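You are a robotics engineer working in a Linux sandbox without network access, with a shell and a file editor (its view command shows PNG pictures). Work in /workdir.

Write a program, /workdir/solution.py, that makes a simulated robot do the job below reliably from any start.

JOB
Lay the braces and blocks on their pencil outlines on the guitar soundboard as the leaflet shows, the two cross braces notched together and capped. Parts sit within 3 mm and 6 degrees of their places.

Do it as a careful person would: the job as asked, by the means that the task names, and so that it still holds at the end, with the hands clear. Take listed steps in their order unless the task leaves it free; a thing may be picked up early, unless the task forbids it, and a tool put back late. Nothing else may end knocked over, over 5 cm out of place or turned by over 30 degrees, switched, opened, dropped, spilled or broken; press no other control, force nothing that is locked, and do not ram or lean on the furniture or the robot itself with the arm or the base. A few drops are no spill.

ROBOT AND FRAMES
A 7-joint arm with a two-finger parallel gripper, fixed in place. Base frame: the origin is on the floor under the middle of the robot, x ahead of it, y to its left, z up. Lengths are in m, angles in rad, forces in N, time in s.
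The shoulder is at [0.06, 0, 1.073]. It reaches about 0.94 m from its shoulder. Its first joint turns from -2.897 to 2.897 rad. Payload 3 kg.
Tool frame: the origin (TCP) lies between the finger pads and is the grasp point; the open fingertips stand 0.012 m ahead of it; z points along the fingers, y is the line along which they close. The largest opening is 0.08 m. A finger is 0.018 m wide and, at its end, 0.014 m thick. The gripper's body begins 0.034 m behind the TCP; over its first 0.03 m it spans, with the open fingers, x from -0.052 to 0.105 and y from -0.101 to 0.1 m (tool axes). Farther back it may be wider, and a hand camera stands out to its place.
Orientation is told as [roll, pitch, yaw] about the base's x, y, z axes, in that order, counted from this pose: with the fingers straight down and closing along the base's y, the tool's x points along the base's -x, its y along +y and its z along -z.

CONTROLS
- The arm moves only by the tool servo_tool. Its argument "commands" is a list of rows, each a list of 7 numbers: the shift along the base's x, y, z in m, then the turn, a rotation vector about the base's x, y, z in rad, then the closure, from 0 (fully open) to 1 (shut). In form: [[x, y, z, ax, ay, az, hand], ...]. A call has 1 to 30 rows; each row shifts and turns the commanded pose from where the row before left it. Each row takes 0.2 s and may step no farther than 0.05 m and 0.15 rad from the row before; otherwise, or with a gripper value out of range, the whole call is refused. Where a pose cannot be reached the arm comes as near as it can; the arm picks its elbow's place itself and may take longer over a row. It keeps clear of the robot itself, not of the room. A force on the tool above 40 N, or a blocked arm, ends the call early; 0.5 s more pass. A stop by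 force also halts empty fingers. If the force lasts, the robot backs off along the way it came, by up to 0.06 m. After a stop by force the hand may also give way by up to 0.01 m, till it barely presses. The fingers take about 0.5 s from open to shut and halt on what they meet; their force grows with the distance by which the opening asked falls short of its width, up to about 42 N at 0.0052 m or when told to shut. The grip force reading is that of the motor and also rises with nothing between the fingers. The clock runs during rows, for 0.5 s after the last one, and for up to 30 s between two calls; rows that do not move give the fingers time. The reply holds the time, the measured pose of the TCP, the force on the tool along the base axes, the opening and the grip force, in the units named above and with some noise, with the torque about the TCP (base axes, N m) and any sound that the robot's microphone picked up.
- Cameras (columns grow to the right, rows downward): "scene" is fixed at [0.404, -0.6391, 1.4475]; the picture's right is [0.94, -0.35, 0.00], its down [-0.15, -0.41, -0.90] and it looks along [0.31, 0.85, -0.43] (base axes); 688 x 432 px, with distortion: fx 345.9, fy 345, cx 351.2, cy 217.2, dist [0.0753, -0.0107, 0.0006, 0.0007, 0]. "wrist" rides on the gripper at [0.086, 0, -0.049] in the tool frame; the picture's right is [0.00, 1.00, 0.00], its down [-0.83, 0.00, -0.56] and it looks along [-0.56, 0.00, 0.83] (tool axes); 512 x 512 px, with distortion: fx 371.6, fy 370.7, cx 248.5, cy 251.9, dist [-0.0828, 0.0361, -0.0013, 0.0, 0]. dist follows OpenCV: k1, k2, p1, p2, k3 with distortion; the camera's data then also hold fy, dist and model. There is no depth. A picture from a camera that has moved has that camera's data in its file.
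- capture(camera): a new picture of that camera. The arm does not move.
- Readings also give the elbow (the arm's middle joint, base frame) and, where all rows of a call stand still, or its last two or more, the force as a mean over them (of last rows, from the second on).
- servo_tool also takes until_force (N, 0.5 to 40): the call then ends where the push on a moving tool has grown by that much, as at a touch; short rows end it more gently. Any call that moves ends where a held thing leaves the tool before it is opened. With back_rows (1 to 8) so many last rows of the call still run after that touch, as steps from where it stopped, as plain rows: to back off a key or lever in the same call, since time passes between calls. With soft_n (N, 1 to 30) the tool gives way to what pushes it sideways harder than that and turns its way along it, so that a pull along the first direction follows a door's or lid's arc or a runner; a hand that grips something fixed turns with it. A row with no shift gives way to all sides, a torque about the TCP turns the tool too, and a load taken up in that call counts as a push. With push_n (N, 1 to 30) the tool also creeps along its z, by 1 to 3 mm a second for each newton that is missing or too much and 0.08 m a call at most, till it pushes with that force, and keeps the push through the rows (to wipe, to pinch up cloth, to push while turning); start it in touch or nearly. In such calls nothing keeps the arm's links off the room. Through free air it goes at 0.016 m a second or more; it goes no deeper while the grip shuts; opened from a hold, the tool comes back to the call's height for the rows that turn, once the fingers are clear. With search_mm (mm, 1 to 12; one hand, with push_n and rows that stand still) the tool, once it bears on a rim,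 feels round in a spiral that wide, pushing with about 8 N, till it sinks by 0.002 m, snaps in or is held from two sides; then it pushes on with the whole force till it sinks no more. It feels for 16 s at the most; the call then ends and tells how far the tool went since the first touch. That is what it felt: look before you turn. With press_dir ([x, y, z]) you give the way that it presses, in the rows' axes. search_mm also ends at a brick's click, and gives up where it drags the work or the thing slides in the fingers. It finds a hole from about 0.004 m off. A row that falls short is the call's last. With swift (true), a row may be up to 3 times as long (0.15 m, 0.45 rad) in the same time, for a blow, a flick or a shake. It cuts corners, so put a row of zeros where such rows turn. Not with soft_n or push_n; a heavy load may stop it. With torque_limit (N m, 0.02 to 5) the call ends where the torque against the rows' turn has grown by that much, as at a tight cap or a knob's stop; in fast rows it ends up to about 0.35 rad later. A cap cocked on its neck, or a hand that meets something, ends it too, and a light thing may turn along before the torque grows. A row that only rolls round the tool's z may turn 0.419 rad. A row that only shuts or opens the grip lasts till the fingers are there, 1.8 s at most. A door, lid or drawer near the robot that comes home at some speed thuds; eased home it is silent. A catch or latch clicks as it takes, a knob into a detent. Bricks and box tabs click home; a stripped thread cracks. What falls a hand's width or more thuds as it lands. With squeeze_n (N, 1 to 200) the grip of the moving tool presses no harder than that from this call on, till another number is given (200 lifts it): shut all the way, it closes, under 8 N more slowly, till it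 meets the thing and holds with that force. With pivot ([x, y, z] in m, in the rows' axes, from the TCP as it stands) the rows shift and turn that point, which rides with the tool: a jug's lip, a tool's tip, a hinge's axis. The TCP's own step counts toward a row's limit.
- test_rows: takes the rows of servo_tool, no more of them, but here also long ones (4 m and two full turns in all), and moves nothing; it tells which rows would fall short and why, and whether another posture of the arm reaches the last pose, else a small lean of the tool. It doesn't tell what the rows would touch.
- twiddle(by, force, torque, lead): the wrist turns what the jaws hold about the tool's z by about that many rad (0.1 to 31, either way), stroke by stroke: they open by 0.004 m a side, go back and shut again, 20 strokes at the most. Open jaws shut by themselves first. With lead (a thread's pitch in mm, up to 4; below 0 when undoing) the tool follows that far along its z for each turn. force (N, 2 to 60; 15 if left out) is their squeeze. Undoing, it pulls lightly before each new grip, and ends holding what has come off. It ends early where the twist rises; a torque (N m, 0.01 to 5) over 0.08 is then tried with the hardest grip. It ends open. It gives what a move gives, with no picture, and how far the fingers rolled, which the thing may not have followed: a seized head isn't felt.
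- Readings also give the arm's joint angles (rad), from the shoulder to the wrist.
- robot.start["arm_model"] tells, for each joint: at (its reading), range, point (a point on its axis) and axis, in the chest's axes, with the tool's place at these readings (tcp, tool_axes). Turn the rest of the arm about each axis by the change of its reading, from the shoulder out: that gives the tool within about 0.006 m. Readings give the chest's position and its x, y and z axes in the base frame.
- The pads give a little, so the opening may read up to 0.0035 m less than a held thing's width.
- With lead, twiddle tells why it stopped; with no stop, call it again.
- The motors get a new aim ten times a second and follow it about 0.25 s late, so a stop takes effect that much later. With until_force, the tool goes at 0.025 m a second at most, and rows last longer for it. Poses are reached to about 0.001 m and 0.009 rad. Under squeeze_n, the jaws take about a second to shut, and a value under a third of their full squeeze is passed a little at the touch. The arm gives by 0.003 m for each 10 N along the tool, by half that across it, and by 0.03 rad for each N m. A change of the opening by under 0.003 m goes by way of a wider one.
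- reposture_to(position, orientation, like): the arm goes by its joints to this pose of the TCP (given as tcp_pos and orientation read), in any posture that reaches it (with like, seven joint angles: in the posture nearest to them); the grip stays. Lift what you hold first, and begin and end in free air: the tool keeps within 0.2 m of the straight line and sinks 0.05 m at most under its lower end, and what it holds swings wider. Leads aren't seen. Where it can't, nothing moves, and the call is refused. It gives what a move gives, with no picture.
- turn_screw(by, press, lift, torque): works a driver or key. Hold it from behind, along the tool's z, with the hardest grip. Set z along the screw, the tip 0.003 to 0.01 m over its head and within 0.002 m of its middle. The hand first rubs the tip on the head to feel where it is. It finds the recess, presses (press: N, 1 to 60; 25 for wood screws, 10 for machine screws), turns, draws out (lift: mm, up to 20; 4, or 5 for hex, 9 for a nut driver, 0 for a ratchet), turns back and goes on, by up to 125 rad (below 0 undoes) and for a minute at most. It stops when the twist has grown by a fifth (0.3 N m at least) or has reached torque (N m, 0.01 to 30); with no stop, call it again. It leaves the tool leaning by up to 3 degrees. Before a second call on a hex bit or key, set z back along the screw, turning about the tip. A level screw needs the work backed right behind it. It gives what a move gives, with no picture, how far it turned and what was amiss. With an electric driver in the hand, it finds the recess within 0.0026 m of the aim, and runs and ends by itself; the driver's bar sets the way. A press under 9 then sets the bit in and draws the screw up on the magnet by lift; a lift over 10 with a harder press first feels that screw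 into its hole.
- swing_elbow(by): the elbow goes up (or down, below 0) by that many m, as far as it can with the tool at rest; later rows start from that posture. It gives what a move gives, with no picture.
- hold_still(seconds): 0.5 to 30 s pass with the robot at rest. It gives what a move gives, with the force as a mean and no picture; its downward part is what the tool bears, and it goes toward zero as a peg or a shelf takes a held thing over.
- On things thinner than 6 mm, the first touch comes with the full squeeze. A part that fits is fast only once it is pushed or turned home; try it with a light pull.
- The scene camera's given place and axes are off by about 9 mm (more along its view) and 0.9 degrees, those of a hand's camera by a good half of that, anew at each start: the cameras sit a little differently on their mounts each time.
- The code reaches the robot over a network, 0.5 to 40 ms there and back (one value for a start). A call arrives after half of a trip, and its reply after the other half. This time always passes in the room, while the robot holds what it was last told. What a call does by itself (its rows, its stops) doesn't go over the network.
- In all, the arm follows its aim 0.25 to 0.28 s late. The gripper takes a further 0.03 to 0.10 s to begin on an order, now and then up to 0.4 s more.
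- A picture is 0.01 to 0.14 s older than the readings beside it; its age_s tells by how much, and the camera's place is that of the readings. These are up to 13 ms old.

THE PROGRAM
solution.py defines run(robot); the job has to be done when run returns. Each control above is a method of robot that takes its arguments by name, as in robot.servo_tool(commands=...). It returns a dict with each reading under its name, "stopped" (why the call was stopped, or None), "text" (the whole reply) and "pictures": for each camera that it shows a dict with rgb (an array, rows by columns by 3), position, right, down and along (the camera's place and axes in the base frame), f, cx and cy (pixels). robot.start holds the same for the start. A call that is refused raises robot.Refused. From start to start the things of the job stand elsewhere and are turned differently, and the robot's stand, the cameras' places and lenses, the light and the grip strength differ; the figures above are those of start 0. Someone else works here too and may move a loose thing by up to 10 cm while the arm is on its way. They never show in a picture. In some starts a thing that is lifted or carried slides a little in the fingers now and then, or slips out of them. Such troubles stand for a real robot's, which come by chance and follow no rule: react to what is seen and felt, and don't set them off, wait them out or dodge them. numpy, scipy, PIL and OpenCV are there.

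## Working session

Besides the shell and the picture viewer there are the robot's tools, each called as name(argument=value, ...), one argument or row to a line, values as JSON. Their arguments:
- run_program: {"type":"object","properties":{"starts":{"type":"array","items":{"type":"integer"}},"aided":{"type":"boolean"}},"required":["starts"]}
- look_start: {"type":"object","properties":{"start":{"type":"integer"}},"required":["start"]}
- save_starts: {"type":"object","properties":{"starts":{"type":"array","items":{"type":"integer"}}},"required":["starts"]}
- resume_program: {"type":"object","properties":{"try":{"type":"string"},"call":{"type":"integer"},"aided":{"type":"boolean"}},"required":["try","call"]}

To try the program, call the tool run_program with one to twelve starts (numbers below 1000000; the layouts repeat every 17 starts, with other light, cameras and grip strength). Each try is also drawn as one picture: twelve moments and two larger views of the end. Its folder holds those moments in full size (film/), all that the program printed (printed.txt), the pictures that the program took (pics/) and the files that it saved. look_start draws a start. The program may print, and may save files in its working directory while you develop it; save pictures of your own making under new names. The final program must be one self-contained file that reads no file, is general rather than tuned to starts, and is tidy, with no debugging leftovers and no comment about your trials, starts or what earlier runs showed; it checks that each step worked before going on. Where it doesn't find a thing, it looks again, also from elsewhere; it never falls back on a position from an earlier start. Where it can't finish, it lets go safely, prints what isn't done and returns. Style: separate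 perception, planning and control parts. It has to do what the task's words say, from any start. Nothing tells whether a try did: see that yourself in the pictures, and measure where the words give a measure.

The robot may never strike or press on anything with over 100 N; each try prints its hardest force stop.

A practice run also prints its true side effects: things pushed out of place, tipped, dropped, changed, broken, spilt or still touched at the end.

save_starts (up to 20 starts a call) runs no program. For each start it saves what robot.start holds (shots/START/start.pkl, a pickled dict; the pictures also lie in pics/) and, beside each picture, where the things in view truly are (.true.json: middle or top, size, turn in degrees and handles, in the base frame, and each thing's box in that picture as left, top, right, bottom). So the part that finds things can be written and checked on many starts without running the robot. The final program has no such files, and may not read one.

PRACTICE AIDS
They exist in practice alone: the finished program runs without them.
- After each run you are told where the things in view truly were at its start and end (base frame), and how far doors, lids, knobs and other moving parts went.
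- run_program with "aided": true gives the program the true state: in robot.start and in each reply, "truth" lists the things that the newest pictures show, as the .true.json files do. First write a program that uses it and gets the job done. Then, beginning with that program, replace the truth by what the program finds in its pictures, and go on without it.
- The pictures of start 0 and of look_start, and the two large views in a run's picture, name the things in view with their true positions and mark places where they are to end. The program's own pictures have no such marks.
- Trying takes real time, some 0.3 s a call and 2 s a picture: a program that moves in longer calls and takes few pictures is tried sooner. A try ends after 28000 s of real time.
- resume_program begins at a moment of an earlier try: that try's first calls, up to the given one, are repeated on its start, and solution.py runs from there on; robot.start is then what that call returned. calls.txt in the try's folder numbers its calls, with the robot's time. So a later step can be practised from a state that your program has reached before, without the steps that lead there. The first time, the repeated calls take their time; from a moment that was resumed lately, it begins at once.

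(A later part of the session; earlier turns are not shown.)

run_program(
  starts=[0,1,2,3,5,6,7,8,9,11,13,15],
  aided=true,
)

```text
start 0: the program ran to its end; ended at 2091 s after 1504 calls; force stops 0; side effects: none; picture: runs/013_start0/film.png
truly, at the start (base frame, m): rosewood bridge plate middle [0.371, 0.586, 0.762], turned -46.0 degrees; wide flat brace middle [0.329, 0.609, 0.762], turned 44.0 degrees; soundhole strip middle [0.233, 0.518, 0.763], turned 44.0 degrees; soundhole strip middle [0.183, 0.47, 0.763], turned 44.0 degrees; short soundhole block middle [0.21, 0.464, 0.756], turned 50.0 degrees; lower cross brace middle [0.128, 0.643, 0.756], turned 6.0 degrees; upper cross brace middle [0.244, 0.597, 0.759], turned 44.0 degrees; rosewood lap cap middle [0.274, 0.493, 0.762], turned 44.0 degrees; thick upper bar middle [0.866, -0.012, 0.756], turned 127.0 degrees; long tone bar middle [0.804, 0.104, 0.758], turned 45.0 degrees; long tone bar middle [0.88, 0.231, 0.755], turned -138.0 degrees; neck block middle [0.75, -0.105, 0.768], turned -172.0 degrees; tail block middle [0.602, -0.028, 0.768], turned 28.0 degrees; finger brace middle [0.782, 0.218, 0.757], turned 45.0 degrees; finger brace middle [0.725, 0.161, 0.757], turned 45.0 degrees; finger brace middle [0.669, 0.105, 0.757], turned 45.0 degrees
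truly, at the end (base frame, m): rosewood bridge plate middle [0.531, 0.296, 0.766], turned -45.0 degrees; wide flat brace middle [0.391, 0.438, 0.766], turned 45.0 degrees; soundhole strip middle [0.467, 0.435, 0.767], turned 135.0 degrees; soundhole strip middle [0.392, 0.362, 0.767], turned 135.0 degrees; short soundhole block middle [0.475, 0.352, 0.768], turned 45.0 degrees; lower cross brace middle [0.521, 0.336, 0.771], turned 3.0 degrees; upper cross brace middle [0.491, 0.307, 0.771], turned -93.0 degrees; rosewood lap cap middle [0.493, 0.334, 0.781], turned 3.0 degrees; thick upper bar middle [0.406, 0.421, 0.772], turned 45.0 degrees; long tone bar middle [0.582, 0.261, 0.77], turned 33.0 degrees; long tone bar middle [0.585, 0.218, 0.77], turned 30.0 degrees; neck block middle [0.37, 0.458, 0.792], turned 135.0 degrees; tail block middle [0.631, 0.196, 0.792], turned -45.0 degrees; finger brace middle [0.595, 0.37, 0.769], turned 93.0 degrees; finger brace middle [0.553, 0.369, 0.769], turned 93.0 degrees; finger brace middle [0.459, 0.274, 0.769], turned -3.0 degrees
Trying again: the lap cap isn't where it was seen. [t 1565.7]
Trying again: the lap cap isn't where it was seen. [t 1727.7]
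Trying again: the arm fell short. [t 1748.5]
Trying again: the arm fell short. [t 1764.6]
Trying again: the arm fell short. [t 1783.5]
Trying again: the arm fell short. [t 1800.5]
Trying again: the arm fell short. [t 1819.1]
Trying again: the arm fell short. [t 1838.5]
Trying again: the arm fell short. [t 1853.2]
Trying again: the arm fell short. [t 1868.0]
Trying again: the arm fell short. [t 1885.9]
Trying again: the arm fell short. [t 1903.9]
Trying again: the arm fell short. [t 1922.5]
Trying again: the arm fell short. [t 1923.7]
Trying again: the arm fell short. [t 1925.0]
Trying again: the arm fell short. [t 1926.3]
Trying again: the arm fell short. [t 1927.5]
Trying again: the arm fell short. [t 1928.8]
Trying again: the arm fell short. [t 1930.1]
Trying again: the arm fell short. [t 1931.3]
Trying again: the arm fell short. [t 1932.5]
Trying again: the arm fell short. [t 1933.6]
Trying again: the arm fell short. [t 1934.7]
Trying again: the arm fell short. [t 1935.7]
Trying again: the arm fell short. [t 1936.9]
Not laid: lap cap, finger brace [t 2091.4]
tries [2, 7, 2, 2, 2, 2, 7, 14, 2, 2, 2, 2, 2, 2, 14, 2, 2] pics 263

start 1: the program ran to its end; ended at 2423 s after 1595 calls; force stops 0; side effects: none; picture: runs/013_start1/film.png
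truly, at the start (base frame, m): rosewood bridge plate middle [0.572, 0.207, 0.762], turned -90.0 degrees; wide flat brace middle [0.557, 0.253, 0.762], turned 0.0 degrees; soundhole strip middle [0.425, 0.253, 0.763], turned 0.0 degrees; soundhole strip middle [0.355, 0.253, 0.763], turned 0.0 degrees; short soundhole block middle [0.301, -0.049, 0.744], turned -129.0 degrees; lower cross brace middle [0.508, 0.403, 0.748], turned -179.0 degrees; upper cross brace middle [0.605, 0.35, 0.759], turned -11.0 degrees; rosewood lap cap middle [0.437, 0.207, 0.762], turned 0.0 degrees; thick upper bar middle [0.542, -0.487, 0.76], turned 0.0 degrees; long tone bar middle [0.542, -0.445, 0.758], turned 0.0 degrees; long tone bar middle [0.309, -0.209, 0.746], turned 90.0 degrees; neck block middle [0.35, -0.458, 0.78], turned 89.0 degrees; tail block middle [0.703, -0.386, 0.768], turned -65.0 degrees; finger brace middle [0.607, -0.349, 0.757], turned 0.0 degrees; finger brace middle [0.527, -0.349, 0.757], turned 0.0 degrees; finger brace middle [0.447, -0.349, 0.757], turned 0.0 degrees
truly, at the end (base frame, m): rosewood bridge plate middle [0.486, -0.115, 0.766], turned -90.0 degrees; wide flat brace middle [0.485, 0.084, 0.766], turned 0.0 degrees; soundhole strip middle [0.537, 0.028, 0.767], turned 90.0 degrees; soundhole strip middle [0.433, 0.028, 0.767], turned 90.0 degrees; short soundhole block middle [0.301, -0.049, 0.744], turned -129.0 degrees; lower cross brace middle [0.506, -0.081, 0.771], turned -42.0 degrees; upper cross brace middle [0.465, -0.081, 0.771], turned -138.0 degrees; rosewood lap cap middle [0.485, -0.063, 0.781], turned -42.0 degrees; thick upper bar middle [0.486, 0.06, 0.772], turned 0.0 degrees; long tone bar middle [0.542, -0.445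, 0.758], turned 0.0 degrees; long tone bar middle [0.309, -0.209, 0.746], turned 90.0 degrees; neck block middle [0.485, 0.112, 0.792], turned 90.0 degrees; tail block middle [0.485, -0.257, 0.792], turned -90.0 degrees; finger brace middle [0.583, -0.109, 0.769], turned 48.0 degrees; finger brace middle [0.553, -0.081, 0.769], turned 48.0 degrees; finger brace middle [0.418, -0.08, 0.769], turned -48.0 degrees
t. [t 377.5]
Trying again: the arm fell short. [t 414.4]
Trying again: the arm fell short. [t 455.3]
Trying again: the arm fell short. [t 496.2]
Trying again: the arm fell short. [t 538.3]
Trying again: the arm fell short. [t 581.1]
Trying again: the arm fell short. [t 618.7]
Trying again: the arm fell short. [t 657.0]
Trying again: the arm fell short. [t 697.3]
Trying again: the arm fell short. [t 739.7]
Trying again: the arm fell short. [t 779.2]
Trying again: there is no way to hold the long tone bar. [t 1203.8]
Trying again: there is no way to hold the long tone bar. [t 1232.9]
Trying again: there is no way to hold the long tone bar. [t 1260.4]
Trying again: there is no way to hold the long tone bar. [t 1290.5]
Trying again: there is no way to hold the long tone bar. [t 1319.8]
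Trying again: there is no way to hold the long tone bar. [t 1355.0]
Trying again: there is no way to hold the long tone bar. [t 1386.5]
Trying again: there is no way to hold the long tone bar. [t 1418.8]
Trying again: there is no way to hold the long tone bar. [t 1451.4]
Trying again: there is no way to hold the long tone bar. [t 1482.0]
Trying again: there is no way to hold the long tone bar. [t 1508.2]
Trying again: there is no way to hold the long tone bar. [t 1534.3]
Trying again: there is no way to hold the long tone bar. [t 1560.8]
Trying again: there is no way to hold the long tone bar. [t 1586.9]
Trying again: there is no way to hold the long tone bar. [t 1613.0]
Trying again: there is no way to hold the long tone bar. [t 1643.3]
Trying again: there is no way to hold the long tone bar. [t 1671.6]
Trying again: there is no way to hold the long tone bar. [t 1700.1]
Trying again: there is no way to hold the long tone bar. [t 1734.2]
Trying again: there is no way to hold the long tone bar. [t 1769.5]
Trying again: there is no way to hold the long tone bar. [t 1798.3]
Trying again: there is no way to hold the long tone bar. [t 1830.1]
Trying again: there is no way to hold the long tone bar. [t 1856.6]
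Trying again: there is no way to hold the long tone bar. [t 1884.6]
Trying again: there is no way to hold the long tone bar. [t 1912.0]
Trying again: there is no way to hold the long tone bar. [t 1939.3]
Trying again: there is no way to hold the long tone bar. [t 1967.4]
Trying again: there is no way to hold the long tone bar. [t 1998.2]
Not laid: short soundhole block, long tone bar, long tone bar [t 2423.0]
tries [2, 2, 14, 2, 2, 2, 2, 2, 2, 14, 14, 2, 2, 2, 2, 2, 2] pics 269

start 2: the program ran to its end; ended at 1734 s after 1219 calls; force stops 0; side effects: none; picture: runs/013_start2/film.png
truly, at the start (base frame, m): rosewood bridge plate middle [0.333, 0.623, 0.762], turned -45.0 degrees; wide flat brace middle [0.29, 0.645, 0.762], turned 45.0 degrees; soundhole strip middle [0.196, 0.553, 0.763], turned 45.0 degrees; soundhole strip middle [0.146, 0.504, 0.763], turned 45.0 degrees; short soundhole block middle [0.216, 0.658, 0.756], turned -74.0 degrees; lower cross brace middle [0.174, 0.663, 0.759], turned 45.0 degrees; upper cross brace middle [0.2, 0.749, 0.747], turned -137.0 degrees; rosewood lap cap middle [0.237, 0.528, 0.762], turned 45.0 degrees; thick upper bar middle [0.798, 0.11, 0.76], turned 45.0 degrees; long tone bar middle [0.769, 0.139, 0.758], turned 45.0 degrees; long tone bar middle [0.739, 0.169, 0.758], turned 45.0 degrees; neck block middle [0.699, 0.0, 0.78], turned -166.0 degrees; tail block middle [0.647, 0.062, 0.78], turned -87.0 degrees; finger brace middle [0.747, 0.253, 0.757], turned 45.0 degrees; finger brace middle [0.69, 0.197, 0.757], turned 45.0 degrees; finger brace middle [0.634, 0.14, 0.757], turned 45.0 degrees
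truly, at the end (base frame, m): rosewood bridge plate middle [0.496, 0.331, 0.766], turned -45.0 degrees; wide flat brace middle [0.355, 0.473, 0.766], turned 45.0 degrees; soundhole strip middle [0.43, 0.471, 0.767], turned 135.0 degrees; soundhole strip middle [0.357, 0.396, 0.767], turned 135.0 degrees; short soundhole block middle [0.44, 0.388, 0.768], turned -135.0 degrees; lower cross brace middle [0.485, 0.371, 0.771], turned 3.0 degrees; upper cross brace middle [0.456, 0.343, 0.771], turned -93.0 degrees; rosewood lap cap middle [0.458, 0.37, 0.781], turned 3.0 degrees; thick upper bar middle [0.371, 0.458, 0.772], turned 45.0 degrees; long tone bar middle [0.551, 0.253, 0.77], turned 30.0 degrees; long tone bar middle [0.548, 0.296, 0.77], turned 33.0 degrees; neck block middle [0.335, 0.494, 0.792], turned 135.0 degrees; tail block middle [0.595, 0.232, 0.792], turned -45.0 degrees; finger brace middle [0.56, 0.406, 0.769], turned 93.0 degrees; finger brace middle [0.518, 0.404, 0.769], turned 93.0 degrees; finger brace middle [0.424, 0.31, 0.769], turned -3.0 degrees
Trying again: the arm was stopped: stopped in row 8: the held thing left the tool; the commanded pose is now the measured one. [t 620.1]
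Trying again: the arm was stopped: stopped in row 7: the held thing left the tool; the commanded pose is now the measured one. [t 686.9]
Trying again: the arm was stopped: stopped in row 5: the held thing left the tool; the commanded pose is now the measured one. [t 962.9]
All parts lie on their outlines. [t 1734.0]
tries [2, 2, 2, 2, 2, 2, 5, 2, 2, 3, 2, 2, 2, 2, 3, 2, 5] pics 234

start 3: the program ran to its end; ended at 2836 s after 2079 calls; force stops 1, the hardest at 40 N; side effects: none; picture: runs/013_start3/film.png
truly, at the start (base frame, m): rosewood bridge plate middle [0.258, 0.622, 0.762], turned -45.0 degrees; wide flat brace middle [0.215, 0.643, 0.762], turned 45.0 degrees; soundhole strip middle [0.122, 0.55, 0.763], turned 45.0 degrees; soundhole strip middle [0.072, 0.501, 0.763], turned 45.0 degrees; short soundhole block middle [0.088, 0.448, 0.756], turned 3.0 degrees; lower cross brace middle [0.101, 0.686, 0.759], turned 44.0 degrees; upper cross brace middle [0.024, 0.689, 0.747], turned 49.0 degrees; rosewood lap cap middle [0.163, 0.526, 0.762], turned 45.0 degrees; thick upper bar middle [0.802, 0.168, 0.76], turned -128.0 degrees; long tone bar middle [0.631, 0.03, 0.758], turned -46.0 degrees; long tone bar middle [0.668, 0.169, 0.758], turned 45.0 degrees; neck block middle [0.685, 0.08, 0.78], turned 9.0 degrees; tail block middle [0.54, 0.016, 0.78], turned 11.0 degrees; finger brace middle [0.676, 0.253, 0.757], turned 45.0 degrees; finger brace middle [0.619, 0.197, 0.757], turned 45.0 degrees; finger brace middle [0.563, 0.14, 0.757], turned 45.0 degrees
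truly, at the end (base frame, m): rosewood bridge plate middle [0.425, 0.331, 0.766], turned -45.0 degrees; wide flat brace middle [0.283, 0.473, 0.766], turned 45.0 degrees; soundhole strip middle [0.36, 0.47, 0.767], turned 135.0 degrees; soundhole strip middle [0.286, 0.396, 0.767], turned 135.0 degrees; short soundhole block middle [0.369, 0.388, 0.768], turned -135.0 degrees; lower cross brace middle [0.415, 0.371, 0.771], turned 3.0 degrees; upper cross brace middle [0.385, 0.342, 0.771], turned -93.0 degrees; rosewood lap cap middle [0.386, 0.37, 0.781], turned 3.0 degrees; thick upper bar middle [0.3, 0.457, 0.772], turned -135.0 degrees; long tone bar middle [0.479, 0.253, 0.77], turned 30.0 degrees; long tone bar middle [0.476, 0.296, 0.77], turned 32.0 degrees; neck block middle [0.265, 0.493, 0.792], turned -45.0 degrees; tail block middle [0.524, 0.232, 0.792], turned -46.0 degrees; finger brace middle [0.489, 0.406, 0.769], turned 93.0 degrees; finger brace middle [0.448, 0.404, 0.769], turned 93.0 degrees; finger brace middle [0.352, 0.309, 0.769], turned -3.0 degrees
Trying again: the lap cap isn't where it was seen. [t 2187.4]
Trying again: the upper cross brace isn't where it was seen. [t 2261.0]
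All parts lie on their outlines. [t 2836.1]
tries [3, 5, 2, 2, 2, 10, 9, 7, 2, 2, 3, 2, 2, 4, 2, 2, 5] pics 387

start 5: the program ran to its end; ended at 1891 s after 1330 calls; force stops 0; side effects: none; picture: runs/013_start5/film.png
truly, at the start (base frame, m): rosewood bridge plate middle [0.522, 0.207, 0.762], turned -90.0 degrees; wide flat brace middle [0.507, 0.253, 0.762], turned 0.0 degrees; soundhole strip middle [0.375, 0.253, 0.763], turned 0.0 degrees; soundhole strip middle [0.305, 0.253, 0.763], turned 0.0 degrees; lower cross brace middle [0.437, 0.347, 0.759], turned 0.0 degrees; upper cross brace middle [0.504, 0.285, 0.759], turned 3.0 degrees; rosewood lap cap middle [0.387, 0.207, 0.762], turned 0.0 degrees; thick upper bar middle [0.546, -0.462, 0.76], turned 160.0 degrees; long tone bar middle [0.643, -0.275, 0.746], turned -96.0 degrees; long tone bar middle [0.492, -0.403, 0.758], turned 0.0 degrees; neck block middle [0.305, -0.436, 0.78], turned -15.0 degrees; tail block middle [0.351, -0.567, 0.768], turned 129.0 degrees; finger brace middle [0.557, -0.349, 0.757], turned 0.0 degrees; finger brace middle [0.477, -0.349, 0.757], turned 0.0 degrees; finger brace middle [0.397, -0.349, 0.757], turned 0.0 degrees; finger brace middle [0.317, -0.349, 0.757], turned 0.0 degrees
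truly, at the end (base frame, m): rosewood bridge plate middle [0.434, -0.116, 0.766], turned -90.0 degrees; wide flat brace middle [0.435, 0.084, 0.766], turned 0.0 degrees; soundhole strip middle [0.487, 0.029, 0.767], turned 90.0 degrees; soundhole strip middle [0.382, 0.028, 0.767], turned 90.0 degrees; short soundhole block middle [0.435, -0.036, 0.768], turned 0.0 degrees; lower cross brace middle [0.457, -0.081, 0.771], turned -42.0 degrees; upper cross brace middle [0.415, -0.081, 0.771], turned -138.0 degrees; rosewood lap cap middle [0.435, -0.062, 0.781], turned -42.0 degrees; thick upper bar middle [0.496, -0.453, 0.76], turned 160.0 degrees; long tone bar middle [0.418, -0.21, 0.77], turned 165.0 degrees; long tone bar middle [0.446, -0.178, 0.77], turned -12.0 degrees; neck block middle [0.435, 0.112, 0.792], turned 90.0 degrees; tail block middle [0.434, -0.258, 0.792], turned 90.0 degrees; finger brace middle [0.533, -0.109, 0.769], turned 48.0 degrees; finger brace middle [0.502, -0.081, 0.769], turned 48.0 degrees; finger brace middle [0.369, -0.08, 0.769], turned -48.0 degrees
Trying again: the thick upper bar has been moved. [t 770.4]
Trying again: there is no way to hold the thick upper bar. [t 785.5]
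Trying again: there is no way to hold the thick upper bar. [t 807.3]
Trying again: there is no way to hold the thick upper bar. [t 830.1]
Trying again: there is no way to hold the thick upper bar. [t 853.3]
Trying again: there is no way to hold the thick upper bar. [t 877.1]
Trying again: there is no way to hold the thick upper bar. [t 900.7]
Trying again: there is no way to hold the thick upper bar. [t 922.8]
Trying again: there is no way to hold the thick upper bar. [t 948.8]
Trying again: there is no way to hold the thick upper bar. [t 974.7]
Trying again: there is no way to hold the thick upper bar. [t 1000.9]
Trying again: there is no way to hold the thick upper bar. [t 1027.1]
Trying again: there is no way to hold the thick upper bar. [t 1053.8]
Trying again: there is no way to hold the thick upper bar. [t 1079.7]
Not laid: thick upper bar [t 1890.5]
tries [2, 2, 2, 2, 2, 2, 2, 3, 14, 3, 2, 2, 3, 2, 3, 2, 2] pics 222

start 6: the program ran to its end; ended at 1778 s after 1363 calls; force stops 0; side effects: none; picture: runs/013_start6/film.png
truly, at the start (base frame, m): rosewood bridge plate middle [0.563, 0.263, 0.762], turned -97.0 degrees; wide flat brace middle [0.554, 0.31, 0.762], turned -7.0 degrees; soundhole strip middle [0.423, 0.326, 0.763], turned -7.0 degrees; soundhole strip middle [0.353, 0.334, 0.763], turned -7.0 degrees; short soundhole block middle [0.295, 0.105, 0.744], turned -134.0 degrees; lower cross brace middle [0.571, 0.454, 0.748], turned 162.0 degrees; upper cross brace middle [0.506, 0.391, 0.759], turned 180.0 degrees; rosewood lap cap middle [0.429, 0.279, 0.762], turned -7.0 degrees; thick upper bar middle [0.551, -0.447, 0.76], turned -174.0 degrees; long tone bar middle [0.542, -0.395, 0.758], turned 0.0 degrees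; long tone bar middle [0.498, -0.35, 0.758], turned -3.0 degrees; neck block middle [0.373, -0.483, 0.776], turned -138.0 degrees; tail block middle [0.283, -0.37, 0.749], turned 0.0 degrees; finger brace middle [0.607, -0.299, 0.757], turned 0.0 degrees; finger brace middle [0.527, -0.299, 0.757], turned 0.0 degrees; finger brace middle [0.447, -0.299, 0.757], turned 0.0 degrees
truly, at the end (base frame, m): rosewood bridge plate middle [0.484, -0.066, 0.766], turned -90.0 degrees; wide flat brace middle [0.485, 0.134, 0.766], turned 0.0 degrees; soundhole strip middle [0.537, 0.078, 0.767], turned 90.0 degrees; soundhole strip middle [0.433, 0.078, 0.767], turned 90.0 degrees; short soundhole block middle [0.295, 0.106, 0.744], turned -134.0 degrees; lower cross brace middle [0.505, -0.031, 0.771], turned -42.0 degrees; upper cross brace middle [0.463, -0.031, 0.771], turned -138.0 degrees; rosewood lap cap middle [0.484, -0.012, 0.781], turned -42.0 degrees; thick upper bar middle [0.551, -0.447, 0.76], turned -174.0 degrees; long tone bar middle [0.542, -0.395, 0.758], turned 0.0 degrees; long tone bar middle [0.498, -0.35, 0.758], turned -3.0 degrees; neck block middle [0.485, 0.161, 0.792], turned -90.0 degrees; tail block middle [0.485, -0.207, 0.792], turned 90.0 degrees; finger brace middle [0.583, -0.058, 0.769], turned 48.0 degrees; finger brace middle [0.552, -0.03, 0.769], turned 48.0 degrees; finger brace middle [0.419, -0.03, 0.769], turned -48.0 degrees
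rying again: the arm fell short. [t 351.7]
Trying again: the arm fell short. [t 353.4]
Trying again: the arm fell short. [t 355.0]
Trying again: the arm fell short. [t 356.6]
Trying again: the arm fell short. [t 358.3]
Trying again: the arm fell short. [t 359.9]
Trying again: the arm fell short. [t 361.6]
Trying again: the arm fell short. [t 363.2]
Trying again: the arm fell short. [t 364.8]
Trying again: the arm fell short. [t 366.4]
Trying again: the arm fell short. [t 825.6]
Trying again: the arm fell short. [t 826.8]
Trying again: the arm fell short. [t 827.9]
Trying again: the arm fell short. [t 829.2]
Trying again: the arm fell short. [t 830.2]
Trying again: the arm fell short. [t 831.3]
Trying again: the arm fell short. [t 832.5]
Trying again: the arm fell short. [t 833.6]
Trying again: the arm fell short. [t 834.7]
Trying again: the arm fell short. [t 835.8]
Trying again: the arm fell short. [t 837.0]
Trying again: the arm fell short. [t 838.2]
Trying again: the arm fell short. [t 839.3]
Trying again: the arm fell short. [t 840.4]
Trying again: the arm fell short. [t 841.7]
Trying again: the arm fell short. [t 843.1]
Trying again: the arm fell short. [t 844.4]
Trying again: the arm fell short. [t 845.6]
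Trying again: the arm fell short. [t 846.8]
Trying again: the arm fell short. [t 847.8]
Trying again: the arm fell short. [t 849.1]
Trying again: the arm fell short. [t 850.2]
Trying again: the arm fell short. [t 851.5]
Trying again: the arm fell short. [t 852.8]
Trying again: the arm fell short. [t 853.9]
Trying again: the arm fell short. [t 855.1]
Trying again: the arm fell short. [t 856.4]
Trying again: the arm fell short. [t 857.6]
Trying again: the arm fell short. [t 858.7]
Trying again: the arm fell short. [t 859.8]
Trying again: the arm fell short. [t 861.0]
Trying again: the arm fell short. [t 862.4]
Trying again: the arm fell short. [t 863.8]
Trying again: the arm fell short. [t 865.0]
Trying again: the arm fell short. [t 866.3]
Trying again: the arm fell short. [t 867.4]
Trying again: the arm fell short. [t 868.7]
Trying again: the arm fell short. [t 870.0]
Trying again: the arm fell short. [t 871.2]
Trying again: the arm fell short. [t 872.2]
Trying again: the arm fell short. [t 873.2]
Trying again: the arm fell short. [t 874.4]
Trying again: no tail block is in sight. [t 1392.7]
Not laid: short soundhole block, thick upper bar, long tone bar, long tone bar [t 1777.8]
tries [2, 2, 14, 2, 2, 2, 2, 2, 14, 14, 14, 2, 2, 2, 2, 2, 5] pics 203

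start 7: the program ran to its end; ended at 1781 s after 1295 calls; force stops 0; side effects: none; picture: runs/013_start7/film.png
truly, at the start (base frame, m): rosewood bridge plate middle [0.329, 0.622, 0.762], turned -45.0 degrees; wide flat brace middle [0.286, 0.643, 0.762], turned 45.0 degrees; soundhole strip middle [0.192, 0.55, 0.763], turned 45.0 degrees; soundhole strip middle [0.143, 0.501, 0.763], turned 45.0 degrees; short soundhole block middle [0.344, 0.22, 0.744], turned 74.0 degrees; lower cross brace middle [0.11, 0.723, 0.748], turned 26.0 degrees; upper cross brace middle [0.186, 0.648, 0.759], turned 39.0 degrees; rosewood lap cap middle [0.233, 0.526, 0.762], turned 45.0 degrees; thick upper bar middle [0.798, 0.11, 0.76], turned 45.0 degrees; long tone bar middle [0.769, 0.139, 0.758], turned 45.0 degrees; long tone bar middle [0.569, -0.013, 0.743], turned -39.0 degrees; neck block middle [0.814, 0.006, 0.768], turned 20.0 degrees; tail block middle [0.765, -0.041, 0.768], turned -113.0 degrees; finger brace middle [0.747, 0.253, 0.757], turned 45.0 degrees; finger brace middle [0.69, 0.197, 0.757], turned 45.0 degrees; finger brace middle [0.634, 0.14, 0.757], turned 45.0 degrees
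truly, at the end (base frame, m): rosewood bridge plate middle [0.495, 0.331, 0.766], turned -45.0 degrees; wide flat brace middle [0.355, 0.473, 0.766], turned 45.0 degrees; soundhole strip middle [0.431, 0.47, 0.767], turned 135.0 degrees; soundhole strip middle [0.356, 0.397, 0.767], turned 135.0 degrees; short soundhole block middle [0.44, 0.388, 0.768], turned 45.0 degrees; lower cross brace middle [0.485, 0.37, 0.771], turned 3.0 degrees; upper cross brace middle [0.455, 0.341, 0.771], turned -93.0 degrees; rosewood lap cap middle [0.457, 0.369, 0.781], turned 3.0 degrees; thick upper bar middle [0.371, 0.457, 0.772], turned 45.0 degrees; long tone bar middle [0.546, 0.296, 0.77], turned 32.0 degrees; long tone bar middle [0.163, 0.666, 0.755], turned 45.0 degrees; neck block middle [0.334, 0.492, 0.792], turned -45.0 degrees; tail block middle [0.595, 0.232, 0.792], turned -45.0 degrees; finger brace middle [0.56, 0.405, 0.769], turned 93.0 degrees; finger brace middle [0.518, 0.404, 0.769], turned 93.0 degrees; finger brace middle [0.423, 0.309, 0.769], turned -3.0 degrees
Not laid: long tone bar [t 1781.2]
tries [2, 2, 2, 2, 2, 2, 2, 3, 2, 2, 14, 2, 2, 2, 2, 2, 2] pics 225

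start 8: the program ran to its end; ended at 1364 s after 953 calls; force stops 0; side effects: none; picture: runs/013_start8/film.png
truly, at the start (base frame, m): rosewood bridge plate middle [0.697, 0.375, 0.762], turned -87.0 degrees; wide flat brace middle [0.679, 0.42, 0.762], turned 3.0 degrees; soundhole strip middle [0.547, 0.413, 0.763], turned 3.0 degrees; soundhole strip middle [0.477, 0.409, 0.763], turned 3.0 degrees; lower cross brace middle [0.406, 0.449, 0.748], turned 89.0 degrees; upper cross brace middle [0.546, 0.596, 0.756], turned 67.0 degrees; rosewood lap cap middle [0.562, 0.368, 0.762], turned 3.0 degrees; thick upper bar middle [0.642, -0.337, 0.76], turned 0.0 degrees; long tone bar middle [0.642, -0.295, 0.758], turned 0.0 degrees; long tone bar middle [0.642, -0.253, 0.758], turned 0.0 degrees; neck block middle [0.497, -0.38, 0.776], turned 142.0 degrees; tail block middle [0.591, -0.428, 0.768], turned 21.0 degrees; finger brace middle [0.707, -0.199, 0.757], turned 0.0 degrees; finger brace middle [0.627, -0.199, 0.757], turned 0.0 degrees; finger brace middle [0.547, -0.199, 0.757], turned 0.0 degrees; finger brace middle [0.467, -0.199, 0.757], turned 0.0 degrees
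truly, at the end (base frame, m): rosewood bridge plate middle [0.585, 0.034, 0.766], turned -90.0 degrees; wide flat brace middle [0.585, 0.234, 0.766], turned 0.0 degrees; soundhole strip middle [0.637, 0.178, 0.767], turned 90.0 degrees; soundhole strip middle [0.533, 0.178, 0.767], turned 90.0 degrees; short soundhole block middle [0.586, 0.114, 0.768], turned 0.0 degrees; lower cross brace middle [0.605, 0.068, 0.771], turned -42.0 degrees; upper cross brace middle [0.563, 0.069, 0.771], turned -138.0 degrees; rosewood lap cap middle [0.585, 0.087, 0.781], turned -42.0 degrees; thick upper bar middle [0.585, 0.211, 0.772], turned 0.0 degrees; long tone bar middle [0.568, -0.061, 0.77], turned -15.0 degrees; long tone bar middle [0.597, -0.027, 0.77], turned -13.0 degrees; neck block middle [0.585, 0.262, 0.792], turned 90.0 degrees; tail block middle [0.585, -0.107, 0.792], turned 90.0 degrees; finger brace middle [0.683, 0.041, 0.769], turned 48.0 degrees; finger brace middle [0.653, 0.069, 0.769], turned 48.0 degrees; finger brace middle [0.518, 0.069, 0.769], turned 132.0 degrees
Trying again: the arm was stopped: stopped in row 6: the held thing left the tool; the commanded pose is now the measured one. [t 237.3]
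All parts lie on their outlines. [t 1363.5]
tries [2, 3, 2, 2, 2, 2, 2, 3, 2, 2, 2, 2, 2, 2, 2, 2, 2] pics 181

start 9: the program ran to its end; ended at 1874 s after 1333 calls; force stops 0; side effects: none; picture: runs/013_start9/film.png
truly, at the start (base frame, m): rosewood bridge plate middle [0.292, 0.648, 0.762], turned -45.0 degrees; wide flat brace middle [0.249, 0.67, 0.762], turned 45.0 degrees; soundhole strip middle [0.155, 0.578, 0.763], turned 45.0 degrees; soundhole strip middle [0.105, 0.528, 0.763], turned 45.0 degrees; short soundhole block middle [0.081, 0.674, 0.756], turned -138.0 degrees; lower cross brace middle [0.108, 0.775, 0.748], turned -135.0 degrees; upper cross brace middle [0.164, 0.657, 0.759], turned 45.0 degrees; rosewood lap cap middle [0.196, 0.553, 0.762], turned 45.0 degrees; thick upper bar middle [0.614, 0.154, 0.76], turned 44.0 degrees; long tone bar middle [0.733, 0.175, 0.758], turned 45.0 degrees; long tone bar middle [0.562, 0.013, 0.746], turned 132.0 degrees; neck block middle [0.71, -0.013, 0.768], turned -154.0 degrees; tail block middle [0.65, 0.071, 0.78], turned 29.0 degrees; finger brace middle [0.711, 0.288, 0.757], turned 45.0 degrees; finger brace middle [0.655, 0.232, 0.757], turned 45.0 degrees; finger brace middle [0.598, 0.175, 0.757], turned 45.0 degrees
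truly, at the end (base frame, m): rosewood bridge plate middle [0.46, 0.367, 0.766], turned -45.0 degrees; wide flat brace middle [0.319, 0.508, 0.766], turned 45.0 degrees; soundhole strip middle [0.395, 0.506, 0.767], turned 135.0 degrees; soundhole strip middle [0.322, 0.432, 0.767], turned 135.0 degrees; short soundhole block middle [0.404, 0.423, 0.768], turned -135.0 degrees; lower cross brace middle [0.449, 0.407, 0.771], turned 3.0 degrees; upper cross brace middle [0.42, 0.378, 0.771], turned -93.0 degrees; rosewood lap cap middle [0.221, 0.521, 0.742], turned 42.0 degrees; thick upper bar middle [0.216, 0.69, 0.76], turned 45.0 degrees; long tone bar middle [0.512, 0.332, 0.77], turned 33.0 degrees; long tone bar middle [0.515, 0.288, 0.77], turned 30.0 degrees; neck block middle [0.299, 0.529, 0.792], turned 135.0 degrees; tail block middle [0.56, 0.267, 0.792], turned -45.0 degrees; finger brace middle [0.525, 0.44, 0.769], turned 93.0 degrees; finger brace middle [0.482, 0.439, 0.769], turned 93.0 degrees; finger brace middle [0.387, 0.345, 0.769], turned -3.0 degrees
Trying again: the arm was stopped: stopped in row 8: the held thing left the tool; the commanded pose is now the measured one. [t 688.9]
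Trying again: the arm fell short. [t 729.4]
Trying again: the arm fell short. [t 733.7]
Trying again: the arm fell short. [t 737.0]
Trying again: the arm fell short. [t 740.4]
Trying again: the arm fell short. [t 743.4]
Trying again: the arm fell short. [t 746.5]
Trying again: the arm fell short. [t 749.6]
Trying again: the arm fell short. [t 752.7]
Trying again: the arm fell short. [t 755.8]
Trying again: the arm fell short. [t 758.6]
Trying again: the arm fell short. [t 761.8]
Trying again: the arm fell short. [t 764.7]
Trying again: the arm fell short. [t 767.8]
Trying again: the arm fell short. [t 769.7]
Trying again: the arm fell short. [t 771.6]
Trying again: the arm fell short. [t 773.5]
Trying again: the arm fell short. [t 775.8]
Trying again: the arm fell short. [t 777.9]
Trying again: the arm fell short. [t 780.1]
Trying again: the arm fell short. [t 782.0]
Trying again: the arm fell short. [t 784.2]
Trying again: the arm fell short. [t 786.1]
Trying again: the arm fell short. [t 788.2]
Trying again: the arm fell short. [t 790.0]
Trying again: the arm fell short. [t 792.3]
Trying again: the arm fell short. [t 794.5]
Trying again: the arm fell short. [t 796.6]
Not laid: lap cap, thick upper bar [t 1873.9]
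tries [2, 2, 2, 2, 2, 3, 2, 14, 14, 2, 4, 4, 2, 3, 3, 2, 2] pics 219

start 11: the program ran to its end; ended at 1601 s after 1161 calls; force stops 0; side effects: none; picture: runs/013_start11/film.png
truly, at the start (base frame, m): rosewood bridge plate middle [0.277, 0.643, 0.762], turned -48.0 degrees; wide flat brace middle [0.235, 0.667, 0.762], turned 42.0 degrees; soundhole strip middle [0.137, 0.578, 0.763], turned 42.0 degrees; soundhole strip middle [0.086, 0.531, 0.763], turned 42.0 degrees; short soundhole block middle [0.044, 0.596, 0.756], turned 27.0 degrees; lower cross brace middle [0.142, 0.764, 0.758], turned -163.0 degrees; upper cross brace middle [0.15, 0.657, 0.759], turned 42.0 degrees; rosewood lap cap middle [0.177, 0.552, 0.762], turned 42.0 degrees; thick upper bar middle [0.794, 0.048, 0.755], turned 144.0 degrees; long tone bar middle [0.733, 0.175, 0.758], turned 45.0 degrees; long tone bar middle [0.704, 0.204, 0.758], turned 45.0 degrees; neck block middle [0.716, -0.017, 0.768], turned 114.0 degrees; tail block middle [0.685, 0.338, 0.768], turned 135.0 degrees; finger brace middle [0.711, 0.288, 0.757], turned 45.0 degrees; finger brace middle [0.655, 0.232, 0.757], turned 45.0 degrees; finger brace middle [0.598, 0.175, 0.757], turned 45.0 degrees
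truly, at the end (base frame, m): rosewood bridge plate middle [0.46, 0.367, 0.766], turned -45.0 degrees; wide flat brace middle [0.319, 0.508, 0.766], turned 45.0 degrees; soundhole strip middle [0.395, 0.505, 0.767], turned 135.0 degrees; soundhole strip middle [0.322, 0.433, 0.767], turned 135.0 degrees; short soundhole block middle [0.405, 0.423, 0.768], turned 44.0 degrees; lower cross brace middle [0.451, 0.406, 0.771], turned 3.0 degrees; upper cross brace middle [0.421, 0.377, 0.771], turned -93.0 degrees; rosewood lap cap middle [0.423, 0.405, 0.781], turned 3.0 degrees; thick upper bar middle [0.335, 0.492, 0.772], turned -135.0 degrees; long tone bar middle [0.515, 0.289, 0.77], turned 30.0 degrees; long tone bar middle [0.511, 0.332, 0.77], turned 33.0 degrees; neck block middle [0.3, 0.528, 0.792], turned 135.0 degrees; tail block middle [0.56, 0.267, 0.792], turned 135.0 degrees; finger brace middle [0.524, 0.441, 0.769], turned 93.0 degrees; finger brace middle [0.482, 0.44, 0.769], turned 93.0 degrees; finger brace middle [0.388, 0.345, 0.769], turned -3.0 degrees
Not laid: finger brace, tail block [t 1601.4]
tries [2, 2, 2, 2, 2, 2, 2, 3, 2, 2, 2, 4, 2, 2, 2, 4, 6] pics 218

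start 13: the program ran to its end; ended at 1734 s after 1207 calls; force stops 0; side effects: none; picture: runs/013_start13/film.png
truly, at the start (base frame, m): rosewood bridge plate middle [0.26, 0.731, 0.762], turned -36.0 degrees; wide flat brace middle [0.214, 0.746, 0.762], turned 54.0 degrees; soundhole strip middle [0.136, 0.64, 0.763], turned 54.0 degrees; soundhole strip middle [0.094, 0.584, 0.763], turned 54.0 degrees; short soundhole block middle [0.127, 0.532, 0.756], turned 27.0 degrees; lower cross brace middle [0.023, 0.73, 0.756], turned -145.0 degrees; upper cross brace middle [0.097, 0.691, 0.759], turned 54.0 degrees; rosewood lap cap middle [0.18, 0.623, 0.762], turned 54.0 degrees; thick upper bar middle [0.763, 0.145, 0.76], turned 45.0 degrees; long tone bar middle [0.774, -0.043, 0.746], turned 52.0 degrees; long tone bar middle [0.704, 0.204, 0.758], turned 45.0 degrees; neck block middle [0.582, -0.005, 0.777], turned 165.0 degrees; tail block middle [0.716, -0.011, 0.748], turned 113.0 degrees; finger brace middle [0.711, 0.288, 0.757], turned 45.0 degrees; finger brace middle [0.655, 0.232, 0.757], turned 45.0 degrees; finger brace middle [0.598, 0.175, 0.757], turned 45.0 degrees
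truly, at the end (base frame, m): rosewood bridge plate middle [0.462, 0.367, 0.766], turned -46.0 degrees; wide flat brace middle [0.319, 0.509, 0.766], turned 45.0 degrees; soundhole strip middle [0.396, 0.506, 0.767], turned 135.0 degrees; soundhole strip middle [0.321, 0.432, 0.767], turned 135.0 degrees; short soundhole block middle [0.404, 0.423, 0.768], turned -136.0 degrees; lower cross brace middle [0.45, 0.407, 0.771], turned 3.0 degrees; upper cross brace middle [0.421, 0.378, 0.771], turned -93.0 degrees; rosewood lap cap middle [0.422, 0.406, 0.781], turned 3.0 degrees; thick upper bar middle [0.336, 0.493, 0.772], turned 45.0 degrees; long tone bar middle [0.514, 0.289, 0.77], turned 30.0 degrees; long tone bar middle [0.512, 0.332, 0.77], turned 32.0 degrees; neck block middle [0.299, 0.529, 0.792], turned 135.0 degrees; tail block middle [0.56, 0.267, 0.792], turned 135.0 degrees; finger brace middle [0.524, 0.441, 0.769], turned 93.0 degrees; finger brace middle [0.482, 0.44, 0.769], turned 93.0 degrees; finger brace middle [0.388, 0.346, 0.769], turned -3.0 degrees
Trying again: the arm was stopped: stopped in row 12: the held thing left the tool; the commanded pose is now the measured one. [t 1403.9]
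Trying again: there is no way for the arm. [t 1514.1]
Trying again: there is no way for the arm. [t 1538.3]
All parts lie on their outlines. [t 1733.7]
tries [2, 2, 2, 2, 2, 2, 2, 2, 2, 2, 2, 2, 2, 2, 2, 2, 8] pics 197

start 15: the program ran to its end; ended at 1623 s after 1162 calls; force stops 0; side effects: none; picture: runs/013_start15/film.png
truly, at the start (base frame, m): rosewood bridge plate middle [0.348, 0.632, 0.762], turned -45.0 degrees; wide flat brace middle [0.305, 0.654, 0.762], turned 45.0 degrees; soundhole strip middle [0.212, 0.56, 0.763], turned 45.0 degrees; soundhole strip middle [0.162, 0.511, 0.763], turned 45.0 degrees; short soundhole block middle [0.114, 0.456, 0.744], turned 58.0 degrees; lower cross brace middle [0.092, 0.682, 0.757], turned -48.0 degrees; upper cross brace middle [0.315, 0.739, 0.759], turned -140.0 degrees; thick upper bar middle [0.798, 0.11, 0.76], turned 45.0 degrees; long tone bar middle [0.769, 0.139, 0.758], turned 45.0 degrees; long tone bar middle [0.771, 0.208, 0.758], turned 31.0 degrees; neck block middle [0.783, -0.009, 0.754], turned -10.0 degrees; tail block middle [0.664, 0.037, 0.78], turned 133.0 degrees; finger brace middle [0.747, 0.253, 0.757], turned 45.0 degrees; finger brace middle [0.69, 0.197, 0.757], turned 45.0 degrees; finger brace middle [0.634, 0.14, 0.757], turned 45.0 degrees; finger brace middle [0.577, 0.083, 0.757], turned 45.0 degrees
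truly, at the end (base frame, m): rosewood bridge plate middle [0.496, 0.332, 0.766], turned -45.0 degrees; wide flat brace middle [0.355, 0.473, 0.766], turned 45.0 degrees; soundhole strip middle [0.431, 0.47, 0.767], turned 135.0 degrees; soundhole strip middle [0.357, 0.397, 0.767], turned 135.0 degrees; short soundhole block middle [0.44, 0.389, 0.768], turned 45.0 degrees; lower cross brace middle [0.484, 0.371, 0.771], turned 2.0 degrees; upper cross brace middle [0.455, 0.342, 0.771], turned -93.0 degrees; rosewood lap cap middle [0.457, 0.37, 0.781], turned 3.0 degrees; thick upper bar middle [0.371, 0.458, 0.772], turned 45.0 degrees; long tone bar middle [0.551, 0.253, 0.77], turned 30.0 degrees; long tone bar middle [0.546, 0.296, 0.77], turned 32.0 degrees; neck block middle [0.335, 0.492, 0.792], turned -45.0 degrees; tail block middle [0.596, 0.231, 0.792], turned 135.0 degrees; finger brace middle [0.56, 0.406, 0.769], turned 93.0 degrees; finger brace middle [0.517, 0.404, 0.769], turned 93.0 degrees; finger brace middle [0.424, 0.31, 0.769], turned -3.0 degrees
All parts lie on their outlines. [t 1623.1]
tries [2, 2, 2, 2, 2, 3, 3, 2, 2, 2, 2, 2, 2, 2, 3, 4, 4] pics 209
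```

```bash
cd /workdir; sed -i "s/^def print(\*a): .*/def print(*a): say('!!',*a,'[t %s]'%JOB[0].arm.reading['t']); 'again' in a[0] or _print(*a)/" dev/t_rec.py; grep -h -B1 -A3 "ROLL" runs/013_start7/log.txt | cut -c1-170 | head -30; grep -l ROLL runs/013_*/log.txt; for s in 0 2 3 8 9 13; do echo == $s; grep "in hand" runs/013_start$s/log.txt | awk '{ if (match($0,/\[.*\]/)) { s=substr($0,RSTART+1,RLENGTH-2); n=split(s,a," "); m=0; for(i=1;i<=n;i++) if (a[i]*a[i]>m) m=a[i]*a[i]; if (m>2.5) print } }' | cut -c1-120; done
```

```text
  examined long tone bar [  0.9 415.6  -9. ] yaw 179.8 tilt 90.0 fit 0.59 err [-0.1 -0.3  0.3] 90 t 887.4 pic 118
  ROLL long tone bar [  0.9 415.6  -9. ] yaw 179.8 tilt 90.0
   feel False [-2.27 -2.17  0.18] [-0.   -0.16  0.08] [0.5, 0.9, 0.2]
   feel False [-0.27 -0.17 -0.24] [-0.   -0.16  0.08] [-0.8, -0.2, 0.2]
PLACE 10 long tone bar
--
  examined long tone bar [  0.9 413.2  -9. ] yaw 180.0 tilt 90.0 fit 0.61 err [-0.5  0.1  0.3] 90 t 969.1 pic 127
  ROLL long tone bar [  0.9 413.2  -9. ] yaw 180.0 tilt 90.0
   feel False [-0.81  0.06 -0.42] [0.28 0.12 0.06] [0.5, 0.6, -0.6]
   feel False [ 0.19 -0.24  0.16] [-0.   -0.32  0.06] [-0.6, -0.2, -0.1]
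PLACE 10 long tone bar
  examined long tone bar [  0.8 416.6  -9. ] yaw 179.9 tilt 90.0 fit 0.64 err [-0.9  0.4  0.3] 90 t 1004.5 pic 131
  ROLL long tone bar [  0.8 416.6  -9. ] yaw 179.9 tilt 90.0
   feel False [-0.49  0.26  0.27] [ 0.04 -0.36 -0.26] [0.6, -0.6, 0.8]
   feel False [-0.79 -0.04  0.16] [0.28 0.12 0.2 ] [0.3, -0.2, -0.1]
PLACE 10 long tone bar
--
  examined long tone bar [  1.  412.7  -9. ] yaw -179.9 tilt 90.0 fit 0.54 err [-0.  -0.1  0.3] 90 t 1083.5 pic 140
  ROLL long tone bar [  1.  412.7  -9. ] yaw -179.9 tilt 90.0
   feel False [-0.37 -0.98 -0.42] [-0.16 -0.    0.07] [0.6, 0.1, -0.5]
   feel False [ 0.03  0.12 -0.04] [-0.16 -0.    0.07] [-0.5, -0.1, 0.3]
PLACE 10 long tone bar
  examined long tone bar [  0.5 415.1  -9. ] yaw -179.9 tilt 90.0 fit 0.63 err [-1.   0.2  0.3] 90 t 1118.1 pic 144
  ROLL long tone bar [  0.5 415.1  -9. ] yaw -179.9 tilt 90.0
   feel False [-0.73 -1.08 -0.02] [ 0.    0.16 -0.05] [0.6, 0.7, -0.5]
   feel False [-0.13 -0.18  0.36] [ 0.    0.16 -0.05] [-0.4, 0.5, -0.1]
PLACE 10 long tone bar
--
  examined long tone bar [  1.7 412.4  -9. ] yaw -179.9 tilt 90.0 fit 0.60 err [-0.3  0.1  0.3] 90 t 1195.6 pic 153
  ROLL long tone bar [  1.7 412.4  -9. ] yaw -179.9 tilt 90.0
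runs/013_start7/log.txt
== 0
    in hand hover finger brace [-2.4 41.7 28.3] tilt 0 w 5.3
    in hand hover neck block [-115.4 -233.7   -7.6] tilt 0 w 5.4
== 2
    in hand hover finger brace [-3.3 43.7 27.8] tilt 0 w 5.3
== 3
    in hand hover finger brace [-10.7  38.8  25. ] tilt 0 w 4.8
== 8
== 9
    in hand hover finger brace [ 2.   0.6 -0.7] tilt 1 w 5.3
    in hand hover finger brace [-1.6 42.3 28.3] tilt 0 w 5.5
== 13
    in hand hover finger brace [-7.1 43.1 29.4] tilt 0 w 5.0
    in hand hover tail block [ 0.4 -0.6  2.9] tilt 7 w 55.7
```

```bash
cd /workdir && for d in runs/013_*; do echo $d $(stat -c %y $d/log.txt | cut -c12-19) $(ls $d | tr '\n' ' '); done; ls -la --time-style=full-iso runs/013_start8/pics | sed -n '4,6p;$p'; du -sh runs; df -h /workdir | tail -1; head -c 600 runs/013_start8/calls.txt; tail -3 runs/013_start8/calls.txt | cut -c1-200; awk '{print $2}' runs/013_start8/calls.txt | sort | uniq -c | sort -rn | head -5
```

```text
runs/013_start0 21:57:30 calls.txt film film.png log.txt pics printed.txt rec.pkl solution.py
runs/013_start1 22:09:24 calls.txt film film.png log.txt pics printed.txt rec.pkl solution.py
runs/013_start11 21:49:31 calls.txt film film.png log.txt pics printed.txt rec.pkl solution.py
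runs/013_start13 21:51:58 calls.txt film film.png log.txt pics printed.txt rec.pkl solution.py
runs/013_start15 21:50:54 calls.txt film film.png log.txt pics printed.txt rec.pkl solution.py
runs/013_start2 21:50:48 calls.txt film film.png log.txt pics printed.txt rec.pkl solution.py
runs/013_start3 22:21:39 calls.txt film film.png log.txt pics printed.txt rec.pkl solution.py
runs/013_start5 21:54:25 calls.txt film film.png log.txt pics printed.txt rec.pkl solution.py
runs/013_start6 21:52:56 calls.txt film film.png log.txt pics printed.txt rec.pkl solution.py
runs/013_start7 21:51:46 calls.txt film film.png log.txt pics printed.txt rec.pkl solution.py
runs/013_start8 21:43:15 calls.txt film film.png log.txt pics printed.txt rec.pkl solution.py
runs/013_start9 21:54:25 calls.txt film film.png log.txt pics printed.txt rec.pkl solution.py
-rw-r--r-- 1 agent agent    275 1970-01-01 00:00:00.000000000 +0000 000_scene.json
-rw-r--r-- 1 agent agent 395944 1970-01-01 00:00:00.000000000 +0000 000_scene.png
-rw-r--r-- 1 agent agent    272 1970-01-01 00:00:00.000000000 +0000 000_wrist.json
-rw-r--r-- 1 agent agent 342425 1970-01-01 00:00:00.000000000 +0000 999_wrist.png
4.5G	runs
/dev/vda        252G  6.8G   75G   9% /
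1 3.1 s servo_tool
2 3.8 s servo_tool
3 3.9 s capture
4 6.2 s servo_tool
5 8.2 s servo_tool
6 9.0 s servo_tool
7 9.0 s capture
8 11.3 s servo_tool
9 12.0 s servo_tool
10 12.1 s capture
11 14.2 s servo_tool
12 15.0 s servo_tool
13 15.0 s capture
14 17.6 s servo_tool
15 18.4 s servo_tool
16 18.4 s capture
17 20.2 s servo_tool
18 21.9 s servo_tool
19 22.7 s servo_tool
20 22.7 s capture
21 24.7 s servo_tool
22 26.8 s servo_tool
23 27.5 s servo_tool
24 27.6 s capture
25 30.6 s servo_tool
26 32.6 s servo_tool
27 34.4 s servo_tool
28 35.2 s servo_tool
29 35.2 s capture
30 37.0 s servo_tool
31 37.8 s 951 1362.8 s servo_tool
952 1363.5 s servo_tool
953 1363.5 s capture
      2 972.1
      2 965.6
      2 960.8
      2 945.8
      2 940.9
```

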